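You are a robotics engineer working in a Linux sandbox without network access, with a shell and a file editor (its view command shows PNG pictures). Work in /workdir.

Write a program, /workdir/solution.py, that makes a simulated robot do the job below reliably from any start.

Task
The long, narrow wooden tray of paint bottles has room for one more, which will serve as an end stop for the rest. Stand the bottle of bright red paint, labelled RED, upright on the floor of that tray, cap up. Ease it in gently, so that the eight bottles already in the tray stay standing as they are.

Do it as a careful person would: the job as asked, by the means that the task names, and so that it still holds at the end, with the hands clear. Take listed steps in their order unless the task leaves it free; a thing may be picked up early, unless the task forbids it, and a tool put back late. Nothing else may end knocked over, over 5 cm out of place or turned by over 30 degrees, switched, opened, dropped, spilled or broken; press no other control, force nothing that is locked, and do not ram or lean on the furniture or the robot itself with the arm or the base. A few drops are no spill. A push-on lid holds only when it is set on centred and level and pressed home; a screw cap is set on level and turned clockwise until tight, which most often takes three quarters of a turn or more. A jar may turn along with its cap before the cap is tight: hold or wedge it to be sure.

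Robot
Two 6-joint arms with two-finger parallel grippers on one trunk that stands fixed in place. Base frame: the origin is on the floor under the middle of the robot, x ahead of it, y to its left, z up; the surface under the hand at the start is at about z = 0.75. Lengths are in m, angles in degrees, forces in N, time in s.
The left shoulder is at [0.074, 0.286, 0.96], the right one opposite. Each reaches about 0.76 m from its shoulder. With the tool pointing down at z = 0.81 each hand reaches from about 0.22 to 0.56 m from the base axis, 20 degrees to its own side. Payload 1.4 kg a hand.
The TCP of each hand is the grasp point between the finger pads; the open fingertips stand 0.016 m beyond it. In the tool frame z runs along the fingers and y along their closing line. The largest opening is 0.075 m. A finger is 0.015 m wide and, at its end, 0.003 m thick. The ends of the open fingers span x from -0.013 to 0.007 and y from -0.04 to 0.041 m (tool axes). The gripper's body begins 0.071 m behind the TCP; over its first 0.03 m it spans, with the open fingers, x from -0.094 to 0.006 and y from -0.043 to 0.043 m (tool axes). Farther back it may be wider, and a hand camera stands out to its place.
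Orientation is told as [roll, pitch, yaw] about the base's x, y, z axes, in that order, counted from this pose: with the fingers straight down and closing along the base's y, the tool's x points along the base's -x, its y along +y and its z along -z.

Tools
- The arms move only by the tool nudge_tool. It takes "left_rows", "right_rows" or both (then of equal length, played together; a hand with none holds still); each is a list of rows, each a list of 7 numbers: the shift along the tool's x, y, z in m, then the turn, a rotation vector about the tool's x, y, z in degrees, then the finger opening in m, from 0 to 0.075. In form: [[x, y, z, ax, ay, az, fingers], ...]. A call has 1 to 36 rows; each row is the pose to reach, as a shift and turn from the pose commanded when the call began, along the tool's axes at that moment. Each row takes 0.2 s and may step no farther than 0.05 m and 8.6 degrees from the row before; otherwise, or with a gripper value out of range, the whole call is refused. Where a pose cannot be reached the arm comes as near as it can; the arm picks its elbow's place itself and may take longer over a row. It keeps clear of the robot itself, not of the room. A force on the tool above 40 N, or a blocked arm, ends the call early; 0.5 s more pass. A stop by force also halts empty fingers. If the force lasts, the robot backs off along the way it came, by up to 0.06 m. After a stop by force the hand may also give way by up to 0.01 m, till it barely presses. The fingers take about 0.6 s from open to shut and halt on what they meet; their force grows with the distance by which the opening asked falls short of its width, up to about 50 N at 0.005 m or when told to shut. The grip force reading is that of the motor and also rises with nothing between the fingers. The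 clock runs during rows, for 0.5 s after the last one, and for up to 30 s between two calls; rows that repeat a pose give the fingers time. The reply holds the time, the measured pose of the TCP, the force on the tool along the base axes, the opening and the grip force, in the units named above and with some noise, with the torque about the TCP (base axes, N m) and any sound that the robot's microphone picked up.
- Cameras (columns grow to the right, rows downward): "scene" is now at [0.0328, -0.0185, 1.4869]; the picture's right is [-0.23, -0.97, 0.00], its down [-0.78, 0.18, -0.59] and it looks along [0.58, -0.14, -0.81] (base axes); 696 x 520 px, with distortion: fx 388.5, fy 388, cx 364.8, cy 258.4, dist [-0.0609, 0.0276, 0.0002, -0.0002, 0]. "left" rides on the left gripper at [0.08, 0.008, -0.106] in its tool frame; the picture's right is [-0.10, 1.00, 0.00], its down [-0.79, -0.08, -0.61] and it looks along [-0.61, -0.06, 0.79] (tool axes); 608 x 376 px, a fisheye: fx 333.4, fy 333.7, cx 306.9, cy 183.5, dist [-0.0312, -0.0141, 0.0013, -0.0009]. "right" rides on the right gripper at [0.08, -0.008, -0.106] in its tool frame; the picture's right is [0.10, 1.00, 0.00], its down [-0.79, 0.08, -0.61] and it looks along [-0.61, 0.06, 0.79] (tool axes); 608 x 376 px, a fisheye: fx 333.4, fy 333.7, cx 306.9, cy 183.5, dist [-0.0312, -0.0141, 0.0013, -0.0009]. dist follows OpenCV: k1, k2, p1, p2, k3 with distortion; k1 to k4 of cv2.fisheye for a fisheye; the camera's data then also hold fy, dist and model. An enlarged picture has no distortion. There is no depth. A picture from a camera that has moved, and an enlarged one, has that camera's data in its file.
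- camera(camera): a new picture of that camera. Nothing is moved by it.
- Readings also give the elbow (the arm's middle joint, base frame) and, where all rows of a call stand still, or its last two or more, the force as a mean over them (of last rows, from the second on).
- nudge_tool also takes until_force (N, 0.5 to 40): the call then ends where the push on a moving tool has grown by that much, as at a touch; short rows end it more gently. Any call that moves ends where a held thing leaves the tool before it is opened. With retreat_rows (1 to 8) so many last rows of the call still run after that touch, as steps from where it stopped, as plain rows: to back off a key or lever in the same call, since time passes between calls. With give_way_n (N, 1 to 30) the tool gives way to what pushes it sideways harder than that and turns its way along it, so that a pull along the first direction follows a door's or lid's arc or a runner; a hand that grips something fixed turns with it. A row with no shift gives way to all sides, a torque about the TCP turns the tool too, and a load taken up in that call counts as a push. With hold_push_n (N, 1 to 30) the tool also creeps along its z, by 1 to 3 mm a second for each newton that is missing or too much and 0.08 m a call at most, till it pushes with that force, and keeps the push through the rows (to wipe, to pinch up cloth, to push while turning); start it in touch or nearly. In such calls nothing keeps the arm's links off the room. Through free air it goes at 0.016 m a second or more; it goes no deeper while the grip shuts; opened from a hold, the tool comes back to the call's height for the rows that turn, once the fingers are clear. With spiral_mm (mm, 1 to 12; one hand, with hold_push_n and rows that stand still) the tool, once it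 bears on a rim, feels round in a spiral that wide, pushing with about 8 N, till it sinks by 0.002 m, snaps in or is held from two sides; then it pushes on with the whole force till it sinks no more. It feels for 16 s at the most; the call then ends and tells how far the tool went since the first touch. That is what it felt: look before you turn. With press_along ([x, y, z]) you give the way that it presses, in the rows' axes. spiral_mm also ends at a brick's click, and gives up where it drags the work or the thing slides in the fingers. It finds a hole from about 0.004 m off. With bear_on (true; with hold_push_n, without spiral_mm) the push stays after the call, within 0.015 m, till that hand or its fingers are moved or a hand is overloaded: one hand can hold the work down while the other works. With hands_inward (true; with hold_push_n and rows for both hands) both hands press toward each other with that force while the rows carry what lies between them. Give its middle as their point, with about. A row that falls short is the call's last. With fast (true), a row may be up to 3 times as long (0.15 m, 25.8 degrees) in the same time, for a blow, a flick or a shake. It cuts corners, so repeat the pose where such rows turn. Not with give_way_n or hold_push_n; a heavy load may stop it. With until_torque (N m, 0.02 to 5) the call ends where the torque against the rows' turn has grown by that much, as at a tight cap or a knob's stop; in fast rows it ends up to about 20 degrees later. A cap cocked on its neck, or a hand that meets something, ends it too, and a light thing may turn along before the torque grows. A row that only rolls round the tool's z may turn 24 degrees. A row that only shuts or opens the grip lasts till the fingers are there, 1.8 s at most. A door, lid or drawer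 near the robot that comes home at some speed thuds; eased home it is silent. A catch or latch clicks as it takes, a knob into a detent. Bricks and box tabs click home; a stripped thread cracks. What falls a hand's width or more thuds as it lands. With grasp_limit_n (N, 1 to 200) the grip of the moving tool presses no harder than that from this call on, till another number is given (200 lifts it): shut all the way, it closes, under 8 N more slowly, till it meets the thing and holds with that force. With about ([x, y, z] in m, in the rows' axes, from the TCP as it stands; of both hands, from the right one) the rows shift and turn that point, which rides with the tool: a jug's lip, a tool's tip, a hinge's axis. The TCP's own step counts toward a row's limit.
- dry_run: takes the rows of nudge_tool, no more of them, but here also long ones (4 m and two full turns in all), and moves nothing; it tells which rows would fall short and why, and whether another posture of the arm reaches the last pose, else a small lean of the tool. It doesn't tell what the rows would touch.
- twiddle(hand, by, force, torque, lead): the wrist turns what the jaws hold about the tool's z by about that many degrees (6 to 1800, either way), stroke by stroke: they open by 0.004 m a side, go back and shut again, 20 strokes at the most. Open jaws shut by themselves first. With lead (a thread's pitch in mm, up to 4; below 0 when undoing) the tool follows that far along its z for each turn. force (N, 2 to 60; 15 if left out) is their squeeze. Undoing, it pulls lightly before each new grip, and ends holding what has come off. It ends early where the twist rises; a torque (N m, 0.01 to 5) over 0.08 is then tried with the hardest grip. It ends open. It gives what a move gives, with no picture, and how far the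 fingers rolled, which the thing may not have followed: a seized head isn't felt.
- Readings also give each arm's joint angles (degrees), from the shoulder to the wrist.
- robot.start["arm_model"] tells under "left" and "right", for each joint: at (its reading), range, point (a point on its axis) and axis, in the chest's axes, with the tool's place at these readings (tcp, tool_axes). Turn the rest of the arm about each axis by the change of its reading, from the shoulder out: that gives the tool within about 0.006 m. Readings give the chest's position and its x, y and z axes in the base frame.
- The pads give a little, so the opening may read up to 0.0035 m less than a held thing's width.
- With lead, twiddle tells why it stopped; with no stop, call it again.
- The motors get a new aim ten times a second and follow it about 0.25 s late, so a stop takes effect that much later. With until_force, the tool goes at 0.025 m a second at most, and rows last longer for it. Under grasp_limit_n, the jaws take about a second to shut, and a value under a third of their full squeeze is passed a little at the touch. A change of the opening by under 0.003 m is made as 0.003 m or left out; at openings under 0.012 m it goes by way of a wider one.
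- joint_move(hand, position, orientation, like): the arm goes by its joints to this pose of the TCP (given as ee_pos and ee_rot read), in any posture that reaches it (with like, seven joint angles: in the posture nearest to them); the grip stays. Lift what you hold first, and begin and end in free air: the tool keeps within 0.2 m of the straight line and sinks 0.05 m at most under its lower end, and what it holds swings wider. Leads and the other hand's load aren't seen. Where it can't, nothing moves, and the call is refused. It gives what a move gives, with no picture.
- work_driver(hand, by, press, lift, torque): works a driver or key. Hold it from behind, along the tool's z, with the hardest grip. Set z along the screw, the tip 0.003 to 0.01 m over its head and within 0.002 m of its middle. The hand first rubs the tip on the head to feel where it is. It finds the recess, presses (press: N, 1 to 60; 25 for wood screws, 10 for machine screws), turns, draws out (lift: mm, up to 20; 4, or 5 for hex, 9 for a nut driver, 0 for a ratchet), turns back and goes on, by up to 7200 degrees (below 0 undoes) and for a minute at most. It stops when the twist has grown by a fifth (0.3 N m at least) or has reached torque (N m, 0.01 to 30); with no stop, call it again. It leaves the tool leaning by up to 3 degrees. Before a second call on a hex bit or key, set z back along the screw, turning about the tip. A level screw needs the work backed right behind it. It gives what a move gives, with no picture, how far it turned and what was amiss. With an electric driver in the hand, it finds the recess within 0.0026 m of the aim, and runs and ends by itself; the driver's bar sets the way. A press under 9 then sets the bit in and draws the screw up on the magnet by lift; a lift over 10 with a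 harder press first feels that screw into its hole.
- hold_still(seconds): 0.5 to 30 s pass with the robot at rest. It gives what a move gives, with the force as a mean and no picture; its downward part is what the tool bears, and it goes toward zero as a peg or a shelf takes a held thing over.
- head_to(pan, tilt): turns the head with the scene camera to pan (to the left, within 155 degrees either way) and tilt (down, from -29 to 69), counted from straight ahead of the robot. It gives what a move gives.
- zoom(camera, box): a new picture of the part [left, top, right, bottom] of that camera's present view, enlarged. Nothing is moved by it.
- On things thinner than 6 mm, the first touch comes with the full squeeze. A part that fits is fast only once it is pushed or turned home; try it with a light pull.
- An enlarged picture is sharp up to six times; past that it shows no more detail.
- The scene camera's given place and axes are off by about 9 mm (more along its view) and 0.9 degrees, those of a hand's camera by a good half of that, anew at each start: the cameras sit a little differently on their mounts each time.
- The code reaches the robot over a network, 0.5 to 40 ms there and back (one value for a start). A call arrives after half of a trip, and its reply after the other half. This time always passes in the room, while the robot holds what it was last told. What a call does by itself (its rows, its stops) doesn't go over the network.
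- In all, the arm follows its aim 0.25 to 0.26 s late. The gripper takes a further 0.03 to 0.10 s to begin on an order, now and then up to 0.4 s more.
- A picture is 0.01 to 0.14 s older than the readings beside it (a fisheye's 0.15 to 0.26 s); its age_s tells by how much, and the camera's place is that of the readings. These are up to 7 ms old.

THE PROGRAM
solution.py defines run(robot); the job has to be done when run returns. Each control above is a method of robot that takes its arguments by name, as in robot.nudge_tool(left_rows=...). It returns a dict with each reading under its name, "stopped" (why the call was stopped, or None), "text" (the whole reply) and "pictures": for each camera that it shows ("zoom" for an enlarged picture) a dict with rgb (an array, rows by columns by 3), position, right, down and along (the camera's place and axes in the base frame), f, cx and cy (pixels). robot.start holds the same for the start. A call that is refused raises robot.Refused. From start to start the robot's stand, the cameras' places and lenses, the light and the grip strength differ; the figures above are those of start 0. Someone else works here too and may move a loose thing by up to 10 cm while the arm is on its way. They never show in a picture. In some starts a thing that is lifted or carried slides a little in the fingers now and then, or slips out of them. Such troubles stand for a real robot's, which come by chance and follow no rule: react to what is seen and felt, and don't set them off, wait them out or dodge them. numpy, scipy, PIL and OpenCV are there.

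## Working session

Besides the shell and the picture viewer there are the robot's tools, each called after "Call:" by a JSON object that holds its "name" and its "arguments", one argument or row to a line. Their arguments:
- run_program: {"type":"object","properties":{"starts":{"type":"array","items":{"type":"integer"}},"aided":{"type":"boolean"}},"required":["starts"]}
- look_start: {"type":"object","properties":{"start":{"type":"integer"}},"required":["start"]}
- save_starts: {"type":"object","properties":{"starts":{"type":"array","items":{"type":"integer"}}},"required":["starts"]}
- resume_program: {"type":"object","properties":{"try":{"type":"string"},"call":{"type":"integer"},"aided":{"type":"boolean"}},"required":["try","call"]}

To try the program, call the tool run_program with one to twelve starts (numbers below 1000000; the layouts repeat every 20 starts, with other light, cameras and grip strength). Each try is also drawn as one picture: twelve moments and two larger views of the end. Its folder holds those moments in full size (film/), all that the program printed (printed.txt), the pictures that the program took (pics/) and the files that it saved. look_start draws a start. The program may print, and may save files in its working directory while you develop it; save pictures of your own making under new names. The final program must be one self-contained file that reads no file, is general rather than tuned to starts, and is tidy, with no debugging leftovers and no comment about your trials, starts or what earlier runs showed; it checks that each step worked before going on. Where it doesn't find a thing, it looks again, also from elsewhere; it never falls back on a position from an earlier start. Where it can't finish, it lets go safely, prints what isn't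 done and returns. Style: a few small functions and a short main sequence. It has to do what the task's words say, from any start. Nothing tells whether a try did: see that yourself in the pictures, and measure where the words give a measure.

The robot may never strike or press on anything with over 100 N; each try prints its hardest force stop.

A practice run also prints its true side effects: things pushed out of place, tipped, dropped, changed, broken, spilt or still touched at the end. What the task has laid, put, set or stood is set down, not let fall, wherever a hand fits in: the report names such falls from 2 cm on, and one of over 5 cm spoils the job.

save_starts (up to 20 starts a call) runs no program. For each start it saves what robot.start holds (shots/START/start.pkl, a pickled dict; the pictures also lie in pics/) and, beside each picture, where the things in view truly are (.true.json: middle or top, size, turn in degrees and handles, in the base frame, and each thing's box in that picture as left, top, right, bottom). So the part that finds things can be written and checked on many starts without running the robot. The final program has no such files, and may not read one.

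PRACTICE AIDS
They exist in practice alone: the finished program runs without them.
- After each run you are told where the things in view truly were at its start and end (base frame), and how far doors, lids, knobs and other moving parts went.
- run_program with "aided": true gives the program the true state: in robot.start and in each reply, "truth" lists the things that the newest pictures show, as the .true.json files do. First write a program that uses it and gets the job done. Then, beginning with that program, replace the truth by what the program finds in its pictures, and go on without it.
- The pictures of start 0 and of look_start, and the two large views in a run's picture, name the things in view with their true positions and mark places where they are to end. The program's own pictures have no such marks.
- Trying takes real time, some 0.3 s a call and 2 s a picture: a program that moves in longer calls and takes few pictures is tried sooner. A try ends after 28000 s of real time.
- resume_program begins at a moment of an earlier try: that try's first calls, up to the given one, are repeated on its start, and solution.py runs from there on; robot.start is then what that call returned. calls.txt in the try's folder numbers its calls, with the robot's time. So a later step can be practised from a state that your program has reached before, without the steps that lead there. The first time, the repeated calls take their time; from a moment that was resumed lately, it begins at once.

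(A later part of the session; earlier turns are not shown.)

```bash
cd /workdir && cat mk.sh && cat src/a_base.py src/b_view.py src/c_bottle.py
```

```text
#!/bin/sh
cd /workdir
if [ "$1" = final ]; then cat src/[a-y]*.py > solution.py; else cat src/[a-y]*.py dev/wrap.py $2 > solution.py; fi
python3 -m py_compile solution.py && rm -rf __pycache__ && wc -l solution.py
"""Stand the red paint bottle in the free end of the tray of paint bottles.

The head camera finds the bottle and the tray. The right hand's camera then measures both
against the fingers, by fitting their outlines to its pictures. The bottle is carried low
and in short steps, and the way it sits in the fingers is measured anew after every step.
"""
from collections import namedtuple

import cv2
import numpy as np
from scipy.spatial.transform import Rotation

UP = np.array([0.0, 0.0, 1.0])
TABLE = 0.75

# A paint bottle: radii, and heights over its foot.
BODY_R, LABEL_R, CAP_R = 0.0164, 0.0168, 0.0141
LABEL_LOW, LABEL_HIGH, CAP_LOW, CAP_HIGH = 0.007, 0.0342, 0.0735, 0.0985
PAINT = (LABEL_HIGH + CAP_LOW) / 2
# The tray: outer half sizes, wall, and heights over the table.
HALF_LENGTH, HALF_WIDTH, WALL, RIM, FLOOR = 0.205, 0.033, 0.007, 0.026, 0.004
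ROW_COUNT, PITCH = 8, 2.5 * BODY_R
# A finger in the tool frame, y counted from its pad: three points on its back, two on its pad.
FINGER = np.array([[0.0077, 0.0015, 0.0147], [0.0088, 0.006, -0.0151], [0.0096, 0.0205, -0.0523],
                   [-0.0028, 0, 0.018], [-0.0399, 0, -0.0343]])

SHOULDER = np.array([0.06, -0.3, 0.0])  # the upright axis that the right arm swings about
DOWN = np.diag([-1.0, 1.0, -1.0])  # the tool's axes when the fingers point straight down
OPEN = 0.075
LEAN = 43  # degrees; leaning forward, the hand reaches farther and its camera sees the bottle whole
GRIP_HEIGHT, GRIP_HIGHEST = 0.05, 0.064  # over the foot; higher up, the fingers are off the body
CARRY, HOP = 0.038, 0.035  # the foot's height over the table, and the way between two looks
TRAVEL = 0.98  # a height at which the hands pass over everything on the table
ATTEMPTS = 8

ANY, RED, DARK = 0, 1, 2  # what lies on the inner side of an outline


class Failed(Exception):
    """A step did not work out."""


# ---------------------------------------------------------------- geometry

class Pose(namedtuple("Pose", "p R")):
    """A frame: its origin, and its axes as columns."""

    def out(self, points):
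        return np.asarray(points) @ self.R.T + self.p

    def into(self, points):
        return (np.asarray(points) - self.p) @ self.R

    def __mul__(self, other):
        return Pose(self.out(other.p), self.R @ other.R)

    def inverse(self):
        return Pose(-self.p @ self.R, self.R.T)

    def shifted(self, shift):
        return Pose(self.p + shift, self.R)


ORIGIN = Pose(np.zeros(3), np.eye(3))


def unit(v):
    return v / np.maximum(np.linalg.norm(v, axis=-1, keepdims=True), 1e-12)


def turn(vector):
    return Rotation.from_rotvec(vector).as_matrix()


def turn_vector(R):
    return Rotation.from_matrix(R).as_rotvec()


def yawed(degrees):
    return turn(UP * np.radians(degrees))


def turn_between(a, b):
    axis = np.cross(a, b)
    return turn(unit(axis) * np.arctan2(np.linalg.norm(axis), a @ b))


def heading_of(v):
    return np.degrees(np.arctan2(v[1], v[0]))


def tilt_of(pose):
    return np.degrees(np.arccos(np.clip(pose.R[2, 2], -1, 1)))


def grid(*axes):
    return np.stack(np.meshgrid(*axes, indexing="ij"), -1).reshape(-1, len(axes))


# ---------------------------------------------------------------- pictures

class View:
    """A picture with its camera's model and a few colour maps."""

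    def __init__(self, picture):
        axes = np.array([picture["right"], picture["down"], picture["along"]], float).T
        self.pose = Pose(np.array(picture["position"], float), Rotation.from_matrix(axes).as_matrix())
        self.f = np.array([picture["f"], picture.get("fy", picture["f"])])
        self.centre = np.array([picture["cx"], picture["cy"]])
        self.fisheye = picture.get("model") == "fisheye"
        self.k = np.array(picture.get("dist", np.zeros(4)), float)
        rgb = cv2.GaussianBlur(np.asarray(picture["rgb"], np.float32), (0, 0), 0.7)
        self.rgb = rgb * (100 / max(float(rgb.max(2).mean()), 20))
        self.size = np.array(rgb.shape[1::-1])
        r, g, b = np.moveaxis(self.rgb + 8, 2, 0)
        self.blue = b.copy()
        self.red = ((r > 2.9 * g) & (r > 2.4 * b) & (r > 45)).astype(np.float32)
        self.pale = (np.clip((b / r - 0.5) * 5, 0, 1) * np.clip((g / r - 0.7) * 10, 0, 1)
                     * np.clip((g - 45) / 25, 0, 1) * np.clip((r / b - 0.7) * 10, 0, 1))

    def _stretch(self, t):
        k = self.k
        return 1 + k[0] * t**2 + k[1] * t**4 + (k[2] * t**6 + k[3] * t**8 if self.fisheye else 0)

    def project(self, points):
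        x = self.pose.into(points)
        side = np.maximum(np.linalg.norm(x[..., :2], axis=-1, keepdims=True), 1e-9)
        t = np.minimum(np.arctan2(side, x[..., 2:]), 1.5)
        t = t if self.fisheye else np.tan(t)
        return x[..., :2] / side * t * self._stretch(t) * self.f + self.centre

    def ray(self, pixels):
        x = (np.asarray(pixels, float) - self.centre) / self.f
        t = side = np.maximum(np.linalg.norm(x, axis=-1, keepdims=True), 1e-9)
        for _ in range(8):
            t = side / self._stretch(t)
        t = t if self.fisheye else np.arctan(t)
        return np.concatenate([x / side * np.sin(t), np.cos(t)], -1) @ self.pose.R.T

    def at_height(self, pixels, z):
        ray = self.ray(pixels)
        return self.pose.p + ray * (z - self.pose.p[2]) / ray[..., 2:]

    def shows(self, pixels, margin=2):
        return ((pixels > margin) & (pixels < self.size - 1 - margin)).all(-1)

    @staticmethod
    def sample(image, pixels):
        pixels = np.asarray(pixels, np.float32)
        found = cv2.remap(image, pixels.reshape(-1, pixels.shape[-2], 2), None, cv2.INTER_LINEAR,
                          borderMode=cv2.BORDER_REPLICATE)
        return found.reshape(pixels.shape[:-1] + image.shape[2:])


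# ---------------------------------------------------------------- fitting outlines
# An outline is an array with one row per sample: point, tangent, outward direction, kind.

def edge(points, tangent, outward, kind):
    columns = [np.broadcast_to(v, points.shape) for v in (points, tangent, outward)]
    return np.column_stack(columns + [np.full(len(points), kind)])


def straight(a, b, outward, kind, count):
    a, b = np.array(a, float), np.array(b, float)
    return edge(np.linspace(a, b, 2 * count + 1)[1::2], unit(b - a), np.array(outward, float), kind)


def bottle_outline(eye, band=RED):
    """The lines of an upright bottle at the origin, as seen from the eye."""
    facing = np.arctan2(eye[1], eye[0])
    distance = max(np.hypot(eye[0], eye[1]), 1.1 * BODY_R)

    def radial(angles):
        return np.column_stack([np.cos(facing + angles), np.sin(facing + angles), 0 * angles])

    def arc(radius, height, outward, kind, span=1.05, count=10):
        out = radial(np.linspace(-span, span, count))
        return edge(out * radius + UP * height, np.cross(UP, out), outward, kind)

    def flanks(radius, low, high, kind, count):
        out = radial(np.repeat([-1, 1], count) * np.arccos(radius / distance))
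        return edge(out * radius + np.outer(np.tile(np.linspace(low, high, count), 2), UP), UP, out, kind)

    lid = radial(np.linspace(-1.2, 1.2, 10) + (np.pi if eye[2] > CAP_HIGH else 0))
    return np.vstack([
        arc(LABEL_R, LABEL_LOW, UP, band), arc(LABEL_R, LABEL_HIGH, -UP, band),
        arc(CAP_R, CAP_LOW, UP, band), arc(BODY_R - 0.001, 0.0005, -UP, band, 0.8, 6),
        flanks(BODY_R, LABEL_HIGH + 0.002, CAP_LOW - 0.009, band, 10),
        flanks(LABEL_R, LABEL_LOW + 0.002, LABEL_HIGH - 0.002, ANY, 7),
        flanks(CAP_R, CAP_LOW + 0.003, CAP_HIGH - 0.008, ANY, 4),
        edge(lid * (CAP_R - 0.0005) + UP * CAP_HIGH, np.cross(UP, lid), UP, ANY)])


def contrast(view, pose, outline, reach):
    """Each sample's pixel and normal, and how strong an edge lies at each offset along it."""
    point, tangent, outward, kind = outline[:, :3], outline[:, 3:6], outline[:, 6:9], outline[:, 9:]
    pixel = view.project(pose.out(point))
    along = unit(view.project(pose.out(point + 1e-4 * tangent)) - pixel)
    normal = along[:, ::-1] * [1, -1]
    normal *= np.sign(((view.project(pose.out(point + 1e-4 * outward)) - pixel) * normal).sum(1))[:, None]
    line = pixel[:, None] + np.arange(-reach - 1, reach + 2)[:, None] * normal[:, None]
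    colour = np.mean([view.sample(view.rgb, line + k * along[:, None]) for k in (-2, 0, 2)], 0)
    step = (colour[:, :-2] - colour[:, 2:]) / np.sqrt(colour[:, 1:-1].max(2, keepdims=True) / 100 + 0.1)
    strength = np.where(kind == RED, step[..., 0] - step[..., 1],
                        np.where(kind == DARK, -step[..., 0], np.linalg.norm(step, axis=2) / 1.7))
    return pixel, normal, np.maximum(strength, 0) * view.shows(line[:, 1:-1])


def spread(metres, degrees):
    """The doubt in a guessed pose, as three shifts and three turns."""
    return np.repeat([metres, np.radians(degrees)], 3)


def best(fits):
    return max(fits, key=lambda found: found[1], default=(None, 0.0))


def fit(view, guess, outline_from, doubt, reaches, start=None):
    """Move a model from its guessed pose until its outline lies on the picture's edges.

    Gives the pose and the share of the outline that has found an edge.
    """
    pose, support = start or guess, 0.0
    for reach in reaches:
        outline = outline_from(pose)
        if len(outline):
            outline = outline[view.shows(view.project(pose.out(outline[:, :3])), 3)]
        if len(outline) < 20:
            return pose, 0.0
        pixel, normal, strength = contrast(view, pose, outline, reach)
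        peaks = (strength[:, 1:-1] >= strength[:, :-2]) & (strength[:, 1:-1] > strength[:, 2:])
        before, peak, after = strength[:, :-2], strength[:, 1:-1], strength[:, 2:]
        offset = np.arange(1 - reach, reach) + (after - before) / np.maximum(4 * peak - 2 * before - 2 * after, 1e-6)
        weight = peaks * peak**2 / (peak**2 + 8**2)
        points = pose.out(outline[:, :3])
        motions = [*np.eye(3), *np.cross(np.eye(3)[:, None], points - pose.p)]
        slope = np.column_stack([((view.project(points + 1e-5 * m) - pixel) * normal).sum(1) * 1e5 for m in motions])
        away = np.r_[pose.p - guess.p, turn_vector(pose.R @ guess.R.T)]
        step, prior = np.zeros(6), np.diag(1 / np.square(doubt))
        for width in np.geomspace(reach / 2, max(reach / 6, 0.8), 8):
            match = weight * np.exp(-0.5 * ((offset - (slope @ step)[:, None]) / width) ** 2)
            total = match.sum(1)
            aim = (match * offset).sum(1) / np.maximum(total, 1e-9)
            trust = total / (total + 0.3) / (4 * width**2)
            step = np.linalg.solve(slope.T * trust @ slope + prior, slope.T @ (trust * aim) - prior @ away)
        pose, support = Pose(pose.p + step[:3], turn(step[3:]) @ pose.R), match.max(1).mean()
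    return pose, support


def search(view, guess, outline_from, doubt, radius, judge=lambda pose: 1.0):
    """Fit from a grid of starts across the line of sight, then from starts round the best one.

    judge: how well the picture's colours suit a pose. Gives the pose and its quality (0 to 1).
    """
    def best_of(starts, reaches=(12, 7, 4)):
        fits = [fit(view, guess, outline_from, doubt, reaches, start) for start in starts]
        return best((pose, support * judge(pose)) for pose, support in fits)

    sight = guess.p - view.pose.p
    across = turn_between(UP, unit(sight))[:, :2] * 14 * np.linalg.norm(sight) / view.f[0]
    count = round(radius / np.linalg.norm(across[:, 0]))
    pose = best_of(guess.shifted(across @ k) for k in grid(*[range(-count, count + 1)] * 2))[0]
    steps = np.vstack([np.zeros(6), 0.5 * np.diag(doubt), -0.5 * np.diag(doubt)])
    pose = best_of(Pose(pose.p + step[:3], turn(step[3:]) @ pose.R) for step in steps)[0]
    return best_of([pose], (5, 4, 4))


def finger_outline(gap):
    """The silhouette of both fingers in the tool's frame, as the hand's camera sees it."""
    tip, bend, root, inner_tip, inner_root = FINGER + [0, gap / 2, 0]
    one = np.vstack([straight(tip, bend, [0, 1, 0], DARK, 8), straight(bend, root, [0, 1, 0], DARK, 14),
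                     straight(inner_tip, inner_root, [0, -1, 0], DARK, 14)])
    return np.vstack([one, one * [1, -1, 1, 1, -1, 1, 1, -1, 1, 1]])


# ---------------------------------------------------------------- finding the red bottle

def share(view, image, pose, radius, low, high, angles=(-0.8, -0.4, 0, 0.4, 0.8)):
    """The mean of a colour map over a band on the near side of a bottle."""
    eye = pose.into(view.pose.p)
    front, side = unit(eye * [1, 1, 0]), unit(np.cross(UP, eye))
    a, h = grid(angles, np.linspace(low, high, 5)).T[..., None]
    pixels = view.project(pose.out(radius * (np.cos(a) * front + np.sin(a) * side) + h * UP))
    seen = view.shows(pixels)
    return view.sample(image, pixels)[seen].mean() if seen.sum() > 4 else 0.5


def pale_parts(view, pose):
    """How well the picture shows a pale label and a pale cap on a bottle at this pose."""
    label = share(view, view.pale, pose, BODY_R, LABEL_LOW + 0.003, LABEL_HIGH - 0.003)
    cap = share(view, view.pale, pose, CAP_R, CAP_LOW + 0.005, CAP_HIGH - 0.003)
    return 0.6 * min(1.5 * label, 1) + 0.4 * cap


def bottle_colours(view, pose):
    """How well the picture shows the red bottle at this pose."""
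    body = share(view, view.red, pose, BODY_R, LABEL_HIGH + 0.004, CAP_LOW - 0.012)
    spill = share(view, view.red, pose, BODY_R + 0.006, LABEL_HIGH, CAP_LOW, (-1.57, 1.57))
    return body * (1 - spill) * pale_parts(view, pose)


def red_patches(view):
    """The pixels of each sizeable patch of bright red, largest first."""
    mask = cv2.morphologyEx(view.red.astype(np.uint8), cv2.MORPH_OPEN, np.ones((3, 3), np.uint8))
    count, labels, stats, _ = cv2.connectedComponentsWithStats(mask)
    order = 1 + np.argsort(-stats[1:count, cv2.CC_STAT_AREA])[:25]
    return [np.argwhere(labels == i)[:, ::-1] for i in order if stats[i, cv2.CC_STAT_AREA] > 15]


def bottle_guesses(view, axes, plausible):
    """Poses of a bottle, with its axis along one of the axes, that would explain a red patch."""
    guesses = []
    for patch in red_patches(view):
        rays = view.ray(patch)
        ray = unit(rays.mean(0))
        for axis in axes:
            across = rays @ unit(np.cross(ray, axis))
            distance = 2 * BODY_R * 0.86 / max(np.ptp(np.percentile(across, [5, 95])), 1e-4)
            middle = view.pose.p + ray * plausible(view.pose.p, ray, distance, axis)
            shift = BODY_R * 0.75 * (axis @ ray) / max(np.linalg.norm(np.cross(axis, ray)), 0.3)
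            pose = Pose(middle - axis * (PAINT + shift), turn_between(UP, axis))
            if np.isfinite(pose.p).all():
                guesses.append((pose, bottle_colours(view, pose)))
    return [pose for pose, _ in sorted(guesses, key=lambda guess: -guess[1])]


def fit_bottle(view, guess, doubt):
    """The bottle's pose near a guess, and how well it fits (0 to 1)."""
    return search(view, guess, lambda at: bottle_outline(at.into(view.pose.p)), doubt, 0.0,
                  lambda at: min(bottle_colours(view, at) / 0.35, 1))


def bottle_hull(pose):
    """Points that enclose a bottle."""
    angle, height = grid(np.arange(0, 2 * np.pi, 0.5), [0, CAP_HIGH]).T
    return pose.out(np.column_stack([BODY_R * np.cos(angle), BODY_R * np.sin(angle), height]))
```

```bash
cd /workdir && cat src/d_tray.py src/e_hand.py
```

```text
# ---------------------------------------------------------------- finding the tray
# The tray's frame lies on the table under the middle of its free end; x runs along the row.

Tray = namedtuple("Tray", "pose row")  # row: how far along x each bottle stands


def hidden_by_bottles(points, eye, feet):
    """Which points lie behind upright bottles with these feet, as seen from the eye."""
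    to_eye = (eye - points)[:, None]
    start = points[:, None] - feet
    flat = np.maximum((to_eye[..., :2] ** 2).sum(-1), 1e-12)
    nearest = -(start[..., :2] * to_eye[..., :2]).sum(-1) / flat
    miss = ((start[..., :2] + nearest[..., None] * to_eye[..., :2]) ** 2).sum(-1)
    hidden = np.zeros(len(points), bool)
    for radius, low, high in ((BODY_R - 0.001, 0, CAP_LOW - 0.005), (CAP_R - 0.001, CAP_LOW - 0.005, CAP_HIGH - 0.001)):
        half = np.sqrt(np.maximum(radius**2 - miss, 0) / flat)
        enter, leave = np.maximum(nearest - half, 0), nearest + half
        z = start[..., 2] + np.array([enter, leave]) * to_eye[..., 2]
        hidden |= ((leave > enter) & (z.max(0) > low) & (z.min(0) < high)).any(1)
    return hidden


def hidden_by_walls(points, eye):
    """Which points inside the tray lie behind its rim, as seen from the eye."""
    at_rim = points + (eye - points) * ((RIM - points[:, 2:]) / (eye[2] - points[:, 2:]))
    inside = (points[:, 2] > FLOOR / 2) & (points[:, 2] < RIM - 0.004)
    return inside & ((np.abs(at_rim[:, 1]) > HALF_WIDTH - WALL) | (at_rim[:, 0] < WALL))


def rim_outline(eye):
    """The long walls' and the free end's lines, as seen from the eye."""
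    lines, outer, inner, far = [], HALF_WIDTH, HALF_WIDTH - WALL, 2 * HALF_LENGTH
    for side in (-1, 1):
        faces_eye = side * eye[1] > outer
        for y, z in ((outer - 0.001, 0.001) if faces_eye else (outer - 0.001, RIM - 0.001), (inner + 0.001, RIM - 0.001)):
            lines += [straight([WALL, side * y, z], [0.1, side * y, z], [0, side, 0], ANY, 14),
                      straight([0.1, side * y, z], [far - WALL, side * y, z], [0, side, 0], ANY, 12)]
    for x, z in ((0.001, 0.001 if eye[0] < 0 else RIM - 0.001), (WALL - 0.001, RIM - 0.001)):
        lines.append(straight([x, -inner, z], [x, inner, z], [-1, 0, 0], ANY, 12))
    return np.vstack(lines)


def tray_outline(eye, row):
    """The visible lines of the tray and its bottles."""
    feet = np.column_stack([row, 0 * row, 0 * row + FLOOR])
    lines = [rim_outline(eye)]
    for k, foot in enumerate(feet):
        lines.append((bottle_outline(eye - foot, ANY) + np.r_[foot, np.zeros(7)])[::1 if k < 2 else 2])
    lines = np.vstack(lines)
    return lines[~(hidden_by_bottles(lines[:, :3], eye, feet) | hidden_by_walls(lines[:, :3], eye))]


def find_row(view):
    """The middle and the direction of the row of pale caps, roughly."""
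    cell = 0.004
    x, y = np.arange(0.15, 0.95, cell), np.arange(-0.4, 0.7, cell)
    pixels = view.project(grid(x, y, [TABLE + FLOOR + CAP_HIGH]).reshape(len(x), len(y), 3))
    pale = view.sample(view.pale, pixels) * view.shows(pixels)
    span = np.arange(-55, 56) * cell
    rows = []
    for yaw in range(0, 180, 2):
        u, v, _ = (grid(span, span, [0]) @ yawed(yaw)).T.reshape(3, len(span), len(span))
        u, v, end = np.abs(u), np.abs(v), PITCH * ROW_COUNT / 2
        caps = (u < end - 0.005) & (v < 0.009)
        around = ((u < end) & (v > 0.028) & (v < 0.045)) | ((u > end + 0.008) & (u < end + 0.05) & (v < 0.028))
        score = cv2.filter2D(pale, -1, (caps / caps.sum() - 1.5 * around / around.sum()).astype(np.float32))
        i, j = np.unravel_index(score.argmax(), score.shape)
        rows.append(((np.array([x[i], y[j], TABLE]), yaw), score[i, j]))
    return best(rows)[0]


def bottle_in(tray, x):
    return tray.pose * Pose(np.array([x, 0, FLOOR]), np.eye(3))


def banded(view, pose):
    """How clearly a bottle at this pose shows paint between a paler label and a paler cap."""
    label, body, cap = (share(view, view.blue, pose, BODY_R, low, low + 0.01)
                        for low in (LABEL_HIGH - 0.012, LABEL_HIGH + 0.01, CAP_LOW + 0.008))
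    return np.clip(min(label, cap) / (body + 5) - 0.7, 0, 1)


def fit_tray(view, guess, doubt, radius, covers=()):
    """The tray near a guess, and how well it fits. covers: point sets that hide part of the view."""
    hidden = np.zeros(view.size[::-1], np.float32)
    for points in covers:
        cv2.fillConvexPoly(hidden, cv2.convexHull(view.project(points).astype(np.int32)), 1.0)
    hidden = cv2.dilate(hidden, np.ones((11, 11), np.uint8))

    def outline_from(pose):
        lines = tray_outline(pose.into(view.pose.p), guess.row)
        return lines[view.sample(hidden, view.project(pose.out(lines[:, :3]))) < 0.5]

    def judge(pose):
        return banded(view, bottle_in(Tray(pose, guess.row), guess.row[0])) if radius else 1.0

    pose, quality = search(view, guess.pose, outline_from, doubt, radius, judge)
    return Tray(pose, guess.row), quality


def tray_guesses(middle, yaw):
    """The two ways a tray can lie round a row of bottles that stands at one of its ends."""
    row = 2 * HALF_LENGTH - WALL - PITCH * (np.arange(ROW_COUNT, 0, -1) - 0.5)
    return [Tray(Pose(middle - R[:, 0] * row.mean(), R), row) for R in (yawed(yaw), yawed(yaw + 180))]


def row_stands(view, tray):
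    """Whether the picture shows the cap of every bottle of the row at its place."""
    def cap_at(x):
        pose = bottle_in(tray, x)
        outline = bottle_outline(pose.into(view.pose.p), ANY)
        strength = contrast(view, pose, outline[outline[:, 2] >= CAP_LOW], 1)[2].max(1)
        return np.mean(strength / (strength + 8)) * view.sample(view.pale, view.project(pose.out([UP * CAP_HIGH])))[0]

    return min(max(cap_at(x + shift) for shift in np.linspace(-0.006, 0.006, 7)) for x in tray.row) > 0.3


# ---------------------------------------------------------------- the arms

def tool_axes(heading, lean):
    """The tool with its fingers leaning from straight down toward a heading."""
    return yawed(heading) @ turn([0, -np.radians(lean), 0]) @ DOWN


class Hand:
    """One arm with its gripper and its camera."""

    def __init__(self, robot, side):
        self.robot, self.side, self.state = robot, side, robot.start
        self.opening = OPEN
        self.mount = ORIGIN  # what the camera's given place is off by, in the tool frame
        self.load = None  # the held bottle in the tool frame

    def reading(self, name):
        return self.state[f"{self.side}_{name}"]

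    @property
    def pose(self):
        axes = Rotation.from_euler("xyz", self.reading("ee_rot"), degrees=True).as_matrix() @ DOWN
        return Pose(np.array(self.reading("ee_pos")), axes)

    @property
    def bottle(self):
        return self.pose * self.load

    def holds(self):
        return self.opening == 0 and 1.4 * CAP_R < self.reading("finger_gap") < 2.2 * BODY_R

    def _play(self, rows):
        self.state = self.robot.nudge_tool(**{f"{self.side}_rows": [[*map(float, row), self.opening] for row in rows]})

    def move(self, goal, step=0.03, tolerance=0.015):
        """Go straight to a pose. The soft joints fall short, so what is left is made up."""
        for _ in range(3):
            way = self.pose.inverse() * goal
            row = np.r_[way.p, np.degrees(turn_vector(way.R))]
            count = int(max(np.linalg.norm(row[:3]) / step, np.linalg.norm(row[3:]) / 6)) + 1
            self._play(np.linspace(0, row, count + 1)[1:])
            if self.state["stopped"]:
                raise Failed(f"the {self.side} arm was stopped: {self.state['stopped']}")
            if np.linalg.norm(self.pose.p - goal.p) < tolerance:
                return
        if np.linalg.norm(self.pose.p - goal.p) > max(tolerance, 0.02):
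            raise Failed(f"the {self.side} arm cannot reach {goal.p.round(2)}")

    def grip(self, opening):
        self.opening = opening
        self._play(np.zeros((2, 6)))

    def rest(self):
        self.state = self.robot.hold_still(seconds=0.5)

    def look(self):
        view = View(self.robot.camera(camera=self.side)["pictures"][self.side])
        view.pose = self.pose * self.mount * self.pose.inverse() * view.pose
        return view

    def calibrate(self):
        """Find where the camera truly sits, from how it sees the open fingers."""
        view = self.look()
        view.pose = self.pose.inverse() * view.pose
        fingers, quality = search(view, ORIGIN, lambda _: finger_outline(OPEN), spread(0.005, 0.35), 0.011)
        if quality < 0.5:
            raise Failed("the hand's camera does not show the fingers clearly")
        self.mount = fingers.inverse() * self.mount

    def covers(self):
        """The corners of the gripper and of the held bottle, which hide part of the view."""
        finger = np.vstack([FINGER + [0, self.reading("finger_gap") / 2, 0], grid([0.006, -0.06], [0.05], [-0.07])])
        return [self.pose.out(np.vstack([finger, finger * [1, -1, 1]])), bottle_hull(self.bottle)]

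    def park(self):
        """Rise and swing out to the arm's own side, clear of the table and of the head's view."""
        sign = 1 if self.side == "left" else -1
        self.opening = OPEN
        if self.pose.p[2] < TRAVEL:
            self.move(self.pose.shifted(UP * (TRAVEL - self.pose.p[2])), tolerance=0.05)
        self.move(Pose(np.array([0.24, 0.48 * sign, TRAVEL + 0.04]), tool_axes(40 * sign, 0)), tolerance=0.05)


# ---------------------------------------------------------------- looking

def head_views(robot):
    """Pictures from the head, turned one way after another."""
    for pan, tilt in ((0, 58), (-30, 55), (30, 55), (0, 42)):
        robot.head_to(pan=pan, tilt=tilt)
        yield View(robot.camera(camera="scene")["pictures"]["scene"])


def zoomed(robot, view, point, radius):
    half = radius * view.f[0] / np.linalg.norm(point - view.pose.p) * np.array([4 / 3, 1])
    middle = np.clip(view.project(point), half, view.size - half)
    box = np.r_[middle - half, middle + half].round().astype(int).tolist()
    return View(robot.zoom(camera="scene", box=box)["pictures"]["zoom"])


def find_tray(robot, known=None):
    """The tray as the head sees it, and whether its row of bottles stands."""
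    for view in head_views(robot):
        for anew in (False, True) if known else (True,):
            guesses = tray_guesses(*find_row(view)) if anew else [known]
            close = zoomed(robot, view, guesses[0].pose.out([HALF_LENGTH, 0, 0.04]), 0.22)
            tray, quality = best(fit_tray(close, guess, spread(0.01, 1.0), 0.02) for guess in guesses)
            if quality > 0.42:
                return tray, row_stands(close, tray)
    raise Failed("the tray with its row of bottles is not to be seen")


def find_bottle(robot, tray):
    """The red bottle as the head sees it."""
    level = tray.pose.p[2] + FLOOR

    def on_table(origin, ray, distance, axis):
        return (level + BODY_R + axis[2] * (PAINT - BODY_R) - origin[2]) / ray[2]

    def guesses(view):
        places = [(guess, tray.pose.into(guess.p)) for guess in bottle_guesses(view, [UP], on_table)]
        return [guess for guess, (x, y, _) in places if abs(y) > HALF_WIDTH or not tray.row[0] - BODY_R < x < 2 * HALF_LENGTH]

    for view in head_views(robot):
        for rough in guesses(view)[:3]:
            close = zoomed(robot, view, rough.out(UP * PAINT), 0.11)
            bottle, quality = best(fit_bottle(close, guess, spread(0.006, 3)) for guess in guesses(close)[:2])
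            if quality > 0.42:
                return Pose(close.at_height(close.project(bottle.p), level), bottle.R)
    raise Failed("the red bottle is not to be seen")


def sight_bottle(hand, expected, doubt):
    """A picture from the hand, and the red bottle in it, no farther than doubt from where it is expected."""
    for _ in range(2):
        view = hand.look()
        guesses = bottle_guesses(view, [expected.R[:, 2]], lambda origin, ray, distance, axis: distance)
        fits = [fit_bottle(view, guess, spread(0.015, 6)) for guess in [expected] + guesses[:1]]
        bottle, quality = best(fits)
        if quality > 0.3 and np.linalg.norm(bottle.out(UP * PAINT) - expected.out(UP * PAINT)) < doubt:
            return view, bottle
        hand.rest()
    raise Failed("the red bottle is not where it was")


def watch_load(hand):
    """Check that the bottle is still held and measure how it sits in the fingers; gives the picture."""
    if hand.reading("finger_force") < 15:
        hand.rest()
    if not hand.holds():
        raise Failed("the bottle has slipped out of the fingers")
    view, bottle = sight_bottle(hand, hand.bottle, 0.06)
    hand.load = hand.pose.inverse() * bottle
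    return view


def levelled(tray, height):
    return Tray(Pose(np.r_[tray.pose.p[:2], height], yawed(heading_of(tray.pose.R[:, 0]))), tray.row)


def sight_tray(robot, hand, view, tray):
    """The tray in a picture from the hand. If it has gone from its place, the head looks for it."""
    for again in (False, True):
        guess = levelled(find_tray(robot)[0], tray.pose.p[2]) if again else tray
        seen, quality = fit_tray(view, guess, spread(0.02, 3), 0.03, hand.covers())
        if quality > 0.36:
            return seen
    raise Failed("the hand's camera does not find the tray")
```

```bash
cd /workdir && cat src/f_job.py; cat dev/wrap.py; cat dev/sum.py; ls dev runs
```

```text
# ---------------------------------------------------------------- the steps of the job

def pick_up(hand, bottle):
    """Close in on the standing bottle, looking again at every stage, and take it by its body."""
    heading = heading_of(bottle.p - SHOULDER)
    forward, axes = yawed(heading)[:, 0], tool_axes(heading, LEAN)

    def stage(back, up):
        return Pose(bottle.out(UP * GRIP_HEIGHT) - back * forward + up * UP, axes)

    hand.move(Pose(stage(0.12, 0.18).p, tool_axes(heading, LEAN / 2)))
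    hand.move(stage(0.10, 0.09))
    hand.calibrate()
    bottle = sight_bottle(hand, bottle, 0.06)[1]
    for back, up, doubt in ((0.06, 0.035, 0.025), (0.03, 0.015, 0.012), (0, 0, 0.01)):
        hand.move(stage(back, up), 0.015, 0.003 + back / 10)
        bottle = sight_bottle(hand, bottle, doubt)[1]
    if np.linalg.norm(stage(0, 0).p - hand.pose.p) > 0.003:
        hand.move(stage(0, 0), 0.01, 0.002)
    hand.load = hand.pose.inverse() * bottle
    hand.grip(0.0)
    watch_load(hand)


def hop(hand, tray, aim, straighten=False):
    """One short step of the bottle's foot toward a point in the tray's frame: up first, then round the shoulder."""
    foot = hand.bottle.p
    rise = aim[2] - tray.pose.into(foot)[2]
    here, there = ((point - SHOULDER) * [1, 1, 0] for point in (foot, tray.pose.out(aim)))
    part = 0.0 if rise > 0.008 else HOP / max(np.linalg.norm(there - here), HOP)
    heading = np.interp(part, [0, 1], [heading_of(here), heading_of(there)])
    radius = np.interp(part, [0, 1], np.linalg.norm([here, there], axis=1))
    goal = foot - here + radius * yawed(heading)[:, 0] + max(rise, -0.01) * UP
    axes = tool_axes(heading, LEAN)
    if straighten:
        axes = turn_between(axes @ hand.load.R[:, 2], tray.pose.R[:, 2]) @ axes
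    hand.move(Pose(goal - axes @ hand.load.p, axes), 0.012, 0.03)


def gap_in(tray):
    """The middle of the free part of the tray's floor, in the tray's frame."""
    return np.array([(WALL + tray.row[0] - BODY_R) / 2, 0, FLOOR])


def beside(hand, tray):
    """A place at carrying height next to the gap, from which the hand's camera sees past its load."""
    return np.array([gap_in(tray)[0], np.copysign(0.075, tray.pose.into(hand.bottle.p)[1]), CARRY])


def carry(robot, hand, tray):
    """Bring the bottle next to the gap; gives the tray as the hand's camera sees it from there."""
    def to_go():
        return np.linalg.norm(tray.pose.into(hand.bottle.p) - beside(hand, tray))

    for _ in range(40):
        hop(hand, tray, beside(hand, tray))
        view = watch_load(hand)
        if hand.load.inverse().p[2] > GRIP_HIGHEST:
            raise Failed("the bottle has slid down in the fingers")
        if to_go() < 0.15:
            tray = sight_tray(robot, hand, view, tray)
        if to_go() < 0.012:
            return tray
    raise Failed("the bottle does not get to the tray")


def touch_down(hand, steps):
    """Lower the hand bit by bit until it no longer follows."""
    start, stalls = hand.pose, 0
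    for _ in range(steps):
        height = hand.pose.p[2]
        hand.move(start.shifted(UP * (height - 0.004 - start.p[2])))
        stalls = stalls + 1 if height - hand.pose.p[2] < 0.0015 else 0
        if stalls == 2:
            return


def ease_in(hand, tray):
    """Bring the bottle over the gap and down onto the tray's floor."""
    sinking = touched = False
    for _ in range(30):
        off = tray.pose.into(hand.bottle.p) - gap_in(tray)
        sinking = (np.abs(off[:2]) < ([0.014, 0.008] if sinking else [0.006, 0.004])).all()
        if sinking and touched and off[2] < 0.006:
            return
        touched = sinking and off[2] < 0.007
        if touched:
            touch_down(hand, 6)
        else:
            hop(hand, tray, gap_in(tray) + UP * (0.003 if sinking else CARRY - FLOOR), True)
        view = watch_load(hand)
        tray = fit_tray(view, tray, spread(0.0025, 0.3), 0.0, hand.covers())[0]
    raise Failed("the bottle does not go down into the gap")


def put_aside(hand, tray):
    """Set a bottle that is still held down on the table, clear of the tray."""
    for _ in range(5):
        x, y, _ = tray.pose.into(hand.bottle.p)
        if x > -0.04 and abs(y) < 0.055:
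            hop(hand, tray, beside(hand, tray))
    touch_down(hand, 20)


def withdraw(hand):
    """Open the fingers and draw them back along their length."""
    if hand.opening == 0:
        hand.grip(0.055)
    hand.move(hand.pose.shifted(-0.08 * hand.pose.R[:, 2]), 0.015, 0.03)


def clear_away(left, right, tray):
    """Let go safely of whatever is held, and park both arms."""
    if right.holds():
        put_aside(right, tray)
    if right.pose.p[2] < TABLE + CAP_HIGH + 0.03:
        withdraw(right)
    left.park()
    right.park()


def stands_in(tray, bottle):
    x, y, _ = tray.pose.into(bottle.p)
    return tilt_of(bottle) < 10 and 0 < x < tray.row[0] - BODY_R and abs(y) < HALF_WIDTH - WALL


def run(robot):
    left, right = Hand(robot, "left"), Hand(robot, "right")
    tray, near, level = None, None, np.inf
    for attempt in range(ATTEMPTS + 1):
        try:
            clear_away(left, right, near)
            tray, row_standing = find_tray(robot, tray)
            bottle = find_bottle(robot, tray)
            if stands_in(tray, bottle):
                print("The red bottle stands in the tray." if row_standing else
                      "The red bottle stands in the tray, but not all of the others stand as they did.")
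                return
            if attempt < ATTEMPTS:
                near = levelled(tray, TABLE)
                pick_up(right, bottle)
                level = min(level, right.bottle.p[2])
                near = carry(robot, right, levelled(tray, level))
                ease_in(right, near)
                withdraw(right)
        except (Failed, robot.Refused) as trouble:
            print(f"Attempt {attempt + 1}: {trouble}")
    print("Not done: the red bottle does not stand in the tray.")


# ======== development wrapper (not part of the final program)
import pickle,sys,time,traceback
np.set_printoptions(precision=1,suppress=True,linewidth=200)
_dbg=open('dbg.txt','w')
def _p(*a): print(*a,file=_dbg,flush=True)
class _Log:
    def __init__(s,robot): s.r=robot; s.L=[('start',{},robot.start)]; s.start=robot.start; s.Refused=robot.Refused; s.T={}
    def __getattr__(s,n):
        def f(**k):
            o=getattr(s.r,n)(**k); s.L.append((n,k,o))
            for t in o.get('truth',[]) or []:
                if t['name']=='red paint bottle' and s.T!=(t['centre'],t['tilt']): s.T=(t['centre'],t['tilt']); _p('      truth red',*s.T)
            snd=[l for l in o['text'].split('\n') if 'sound' in l or 'heard' in l]
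            if snd: _p('      SOUND',snd)
            return o
        return f
def _q(name,fmt):
    f=globals()[name]
    def g(*a,**k):
        r=f(*a,**k); _p(f'   [{len(_R.L)-1}]',name,*fmt(r,*a,**k)); return r
    globals()[name]=g
def _s(name):
    f=globals()[name]
    def g(*a,**k):
        _p('==',name); return f(*a,**k)
    globals()[name]=g
_mm=lambda v:(np.asarray(v)*1000).round(1)
_q('fit_tray',lambda r,v,g,*a:(round(float(r[1]),2),_mm(r[0].pose.p),'moved',_mm(r[0].pose.out([.05,0,0])-g.pose.out([.05,0,0])),'yaw',round(heading_of(r[0].pose.R[:,0]),1),'tilt',round(tilt_of(r[0].pose),1)))
_fb=fit_bottle; _Q=[]
def fit_bottle(*a):
    r=_fb(*a); _Q.append(round(float(r[1]),2)); return r
def _pop(): q=list(_Q); _Q.clear(); return q
_q('sight_bottle',lambda r,h,*a:(_pop(),_mm(r[1].p),'axis',np.degrees(r[1].R[:,2])[:2],'tcp in bottle',_mm(r[1].into(h.pose.p)),'load axis',np.degrees(h.pose.R.T@r[1].R[:,2])[1].round(1),np.degrees(np.arctan2(*(-h.pose.R.T@r[1].R[:,2])[::2])).round(1)))
_q('find_bottle',lambda r,rb,t:(_pop(),_mm(r.p),'axis',np.degrees(r.R[:,2])[:2],'in tray',_mm(t.pose.into(r.p))))
_q('row_stands',lambda r,*a:(r,))
_hop=hop
def hop(h,t,aim,*a,**k):
    _p('   hop from',_mm(t.pose.into(h.bottle.p))); return _hop(h,t,aim,*a,**k)
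for _n in ('pick_up','carry','ease_in','touch_down','put_aside','withdraw','find_tray','find_bottle','stand_up'):
    if _n in globals(): _s(_n)
_play0=Hand._play
def _play1(s,rows):
    b=s.pose; _play0(s,rows); g=b.out(np.array(rows)[-1][:3])
    _p(f'[{len(_R.L)-1}]',s.side,'t',s.state['clock'],'at',_mm(s.pose.p),'err',_mm(s.pose.p-g),'rot',s.reading('ee_rot'),'gap',s.reading('finger_gap'),s.reading('finger_force'),s.state['stopped'] or '')
Hand._play=_play1
_cal=Hand.calibrate
def _cal1(s): _cal(s); _p('   mount',_mm(s.mount.p),np.degrees(turn_vector(s.mount.R)))
Hand.calibrate=_cal1
_run=run
def run(robot):
    global _R
    _R=_Log(robot)
    try: _run(_R)
    except Exception: _p(traceback.format_exc()); raise
    finally: pickle.dump(_R.L,open('log.pkl','wb'))
import sys,glob,re,os
for d in sorted(glob.glob(f'/workdir/runs/{sys.argv[1]}_start*'),key=lambda p:int(p.split('start')[-1])):
    L=open(d+'/dbg.txt').read().split('\n')
    tq=[float(l.split()[2]) for l in L if 'fit_tray' in l]
    bq=[max(eval(l[l.index('[',6):l.index(']',l.index('[',6))+1])) for l in L if 'sight_bottle' in l]
    tr=[l.strip()[10:] for l in L if 'truth red' in l]
    print(os.path.basename(d),'|',open(d+'/printed.txt').read().strip().replace('\n',' / ')[:300])
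    print('    tray q',tq,'\n    bottle q min',min(bq,default=0),'end',tr[-1:] ,[l[l.index('in tray'):] for l in L if 'in tray' in l][-1:],[l.strip()[:60] for l in L if 'mount' in l][:1])
dev:
cam.py
data.py
e1.py
e2.py
e3.py
kin.py
lag.py
lib0.py
mont.py
ov.py
reach.py
slip.py
sum.py
t1.py
t2.py
t3.py
t4.py
t5.py
t6.py
t7.py
t8.py
t9.py
vt.py
wrap.py

runs:
002_start2
003_start2
004_start0
004_start1
004_start2
004_start3
005_start1
005_start3
005_start4
005_start5
005_start6
005_start7
005_start8
005_start9
006_start20
007_start20
007_start21
007_start22
007_start25
```

```bash
cd /workdir && ls runs/007_start25 runs/007_start25/film | head -40; python3 dev/sum.py 007; cat dev/data.py dev/lib0.py dev/ov.py dev/mont.py | head -120
```

```text
runs/007_start25:
calls.txt
dbg.txt
film
film.png
log.pkl
pics
printed.txt
solution.py

runs/007_start25/film:
00_0s.png
01_10s.png
02_23s.png
03_45s.png
04_62s.png
05_74s.png
06_88s.png
07_105s.png
08_120s.png
09_134s.png
10_158s.png
11_162s.png
007_start20 | The red bottle stands in the tray.
    tray q [0.61, 0.19, 0.57, 0.52, 0.51, 0.48, 0.47, 0.59, 0.44, 0.5, 0.55, 0.43, 0.41, 0.52] 
    bottle q min 0.43 end ['[0.383, 0.099, 0.797] 0'] ['in tray [48.2 -2.3  3.5]'] ['mount [ 0.3 -1.2  3. ] [ 0.3  0.1 -0.1]']
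007_start21 | Attempt 2: the red bottle is not to be seen / Attempt 3: the red bottle is not to be seen / Attempt 4: the red bottle is not to be seen / Attempt 5: the red bottle is not to be seen / Attempt 6: the red bottle is not to be seen / Attempt 7: the red bottle is not to be seen / Attempt 8: the red bottl
    tray q [0.6, 0.24, 0.56, 0.53, 0.5, 0.46, 0.46, 0.59, 0.58, 0.46, 0.4, 0.49, 0.52, 0.53, 0.32, 0.41, 0.34, 0.48, 0.25, 0.49, 0.49, 0.49, 0.49, 0.49, 0.49, 0.49] 
    bottle q min 0.45 end ['[0.416, 0.134, 0.797] 0'] ['in tray [-230.2 -360.2    2.9]'] ['mount [-4.5  2.7 10. ] [ 0.2  0.1 -0.1]']
007_start22 | Attempt 2: the tray with its row of bottles is not to be seen / Attempt 3: the red bottle is not to be seen / Attempt 4: the red bottle is not to be seen / Attempt 5: the tray with its row of bottles is not to be seen / Attempt 6: the tray with its row of bottles is not to be seen / Attempt 7: the r
    tray q [0.64, 0.22, 0.59, 0.56, 0.54, 0.53, 0.59, 0.6, 0.55, 0.43, 0.44, 0.5, 0.47, 0.52, 0.35, 0.2, 0.23, 0.37, 0.22, 0.24, 0.38, 0.32, 0.21, 0.34, 0.32, 0.14, 0.36, 0.21, 0.23, 0.36, 0.46, 0.24, 0.26, 0.2, 0.22, 0.28, 0.17, 0.24, 0.49, 0.3, 0.22, 0.23, 0.36, 0.22, 0.24, 0.41, 0.34, 0.19, 0.2, 0.31, 0.14, 0.39, 0.21, 0.23, 0.37, 0.19, 0.24, 0.42, 0.33, 0.19, 0.2, 0.36, 0.14, 0.27, 0.21, 0.23, 0.36, 0.46, 0.24, 0.3, 0.21, 0.22, 0.3, 0.21, 0.24, 0.49] 
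    bottle q min 0.46 end ['[0.413, 0.203, 0.797] 0'] ['in tray [79.1 -4.5  4.8]'] ['mount [-1.9 -0.5  5.5] [ 0.   0.2 -0. ]']
007_start25 | Attempt 1: the red bottle is not where it was / Attempt 3: the red bottle is not where it was / The red bottle stands in the tray.
    tray q [0.64, 0.12, 0.6, 0.58, 0.56, 0.54, 0.57, 0.61, 0.47, 0.49, 0.47, 0.65, 0.54, 0.56, 0.59, 0.57, 0.45, 0.45, 0.45, 0.47, 0.52, 0.28, 0.49, 0.24, 0.6] 
    bottle q min 0.46 end ['[0.424, 0.159, 0.797] 0'] ['in tray [ 34.7 -12.8   4.7]'] ['mount [ 0.2  2.4 -0.4] [-0.2  0.2  0. ]']
import pickle,glob,numpy as np
def load(d):
    L=pickle.load(open(d+'/log.pkl','rb')); T={}; out=[]; last=L[0][2]
    for n,k,o in L:
        if 'right_ee_pos' in o: last=o
        for t in o.get('truth',[]): T[t['name']]=t
        if n!='start':
            for c,p in o.get('pictures',{}).items():
                out.append(dict(cam=k.get('camera'),kind=c,pic=p,T=dict(T),o=last))
    return out
import pickle
class Log:
    def __init__(s,robot): s.r=robot; s.L=[('start',{},robot.start)]; s.start=robot.start; s.Refused=robot.Refused
    def __getattr__(s,n):
        def f(**k):
            o=getattr(s.r,n)(**k); s.L.append((n,k,o)); return o
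        return f
    def save(s): pickle.dump(s.L,open('log.pkl','wb'))
class Hand:
    def __init__(s,robot,side):
        s.robot=robot;s.side=side;s.last=robot.start
        s.p,s.R=s.meas(); s.gap=0.075
    def meas(s,o=None):
        o=o or s.last
        return np.array(o[s.side+'_ee_pos']),rpy(o[s.side+'_ee_rot'])
    def rows(s,p,R,gap,step=0.03,ang=6):
        d=s.R.T@(p-s.p); w=Rot.from_matrix(s.R.T@R).as_rotvec(degrees=True)
        n=int(max(1,np.ceil(np.linalg.norm(d)/step),np.ceil(np.linalg.norm(w)/ang)))
        return [[*map(float,d*k/n),*map(float,w*k/n),gap] for k in range(1,n+1)]
    def go(s,p,R=None,gap=None,step=0.03,ang=6,hold=0,**k):
        p=np.array(p,float);R=s.R if R is None else R; gap=s.gap if gap is None else gap
        rows=s.rows(p,R,gap,step,ang); rows+=[rows[-1]]*hold
        s.last=s.robot.nudge_tool(**{s.side+'_rows':rows},**k)
        s.p,s.R,s.gap=p,R,gap
        mp,mR=s.meas()
        print(s.side,'t',s.last['clock'],'cmd',p.round(4),'err',((mp-p)*1000).round(1),Rot.from_matrix(mR@R.T).as_rotvec(degrees=True).round(1),'F',s.last[s.side+'_contact_force'],'gap',s.last[s.side+'_finger_gap'],s.last[s.side+'_finger_force'],s.last['stopped'],list(s.last.get('pictures',{})))
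        return s.last
def truth(o):
    return {t['name']:t for t in o.get('truth',[])} if isinstance(o.get('truth'),list) else o.get('truth')
import sys,pickle
for f in ('kin','cam'): exec(open(f'/workdir/dev/{f}.py').read())
sys.path.insert(0,'/workdir/dev')
from mont import mont
np.set_printoptions(precision=4,suppress=True,linewidth=170)
def circle(c,r,n=40):
    a=np.linspace(0,2*np.pi,n); return np.array(c)+r*np.c_[np.cos(a),np.sin(a),0*a]
def draw(im,uv,col=(0,255,0),s=1):
    cv2.polylines(im,[np.round(((uv+.5)*s-.5)*8).astype(np.int32)],False,col,1,cv2.LINE_AA,3)
def overlay(pic,T,s=1):
    cam=Cam(pic); im=cv2.resize(np.ascontiguousarray(pic['rgb'][...,::-1]),None,fx=s,fy=s,interpolation=cv2.INTER_CUBIC)
    for n,t in T.items():
        if n.endswith('paint bottle'):
            c=np.array(t['centre'])
            for dz,r in((-.043,.0165),(.03,.0165),(.059,.014)):
                P=circle(c+[0,0,dz],r)
                if ((P-cam.p)@cam.R[:,2]>0).all(): draw(im,cam.proj(P),s=s)
        if n=='bottle tray':
            c=np.array(t.get('centre',t.get('top')));u=np.array([-1,-1,0])/2**.5;v=np.array([1,-1,0])/2**.5
            for l,w in((.205,.033),(.198,.026)):
                C=[c*[1,1,0]+[0,0,.776]+a*l*u+b*w*v for a,b in((1,1),(1,-1),(-1,-1),(-1,1),(1,1))]
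                P=np.vstack([np.linspace(C[i],C[i+1],30) for i in range(4)])
                if ((P-cam.p)@cam.R[:,2]>0).all(): draw(im,cam.proj(P),(255,255,0),s=s)
    return im
if __name__=='__main__':
    L=pickle.load(open(sys.argv[1]+'/log.pkl','rb')); T={}
    for n,k,o in L:
        for t in o.get('truth',[]): T.setdefault(t['name'],t)
    ims=[]
    for n,k,o in L[1:]:
        for c,p in o.get('pictures',{}).items():
            ims.append(overlay(p,T))
    mont([ims[i] for i in map(int,sys.argv[2:])],'/tmp/a.png')
import sys,cv2,numpy as np
def mont(ims,out,cols=2,w=696):
    ims=[cv2.imread(i) if isinstance(i,str) else i for i in ims]
    ims=[cv2.resize(i,(w,int(i.shape[0]*w/i.shape[1])),interpolation=cv2.INTER_AREA if i.shape[1]>w else cv2.INTER_CUBIC) for i in ims]
    rows=[]
    for k in range(0,len(ims),cols):
        r=ims[k:k+cols]; h=max(i.shape[0] for i in r)
        r=[np.pad(i,((0,h-i.shape[0]),(0,0),(0,0))) for i in r]+[np.zeros((h,w,3),np.uint8)]*(cols-len(r))
        rows.append(np.hstack(r))
    cv2.imwrite(out,np.vstack(rows))
if __name__=='__main__': mont(sys.argv[4:],sys.argv[1],int(sys.argv[2]),int(sys.argv[3]))
```

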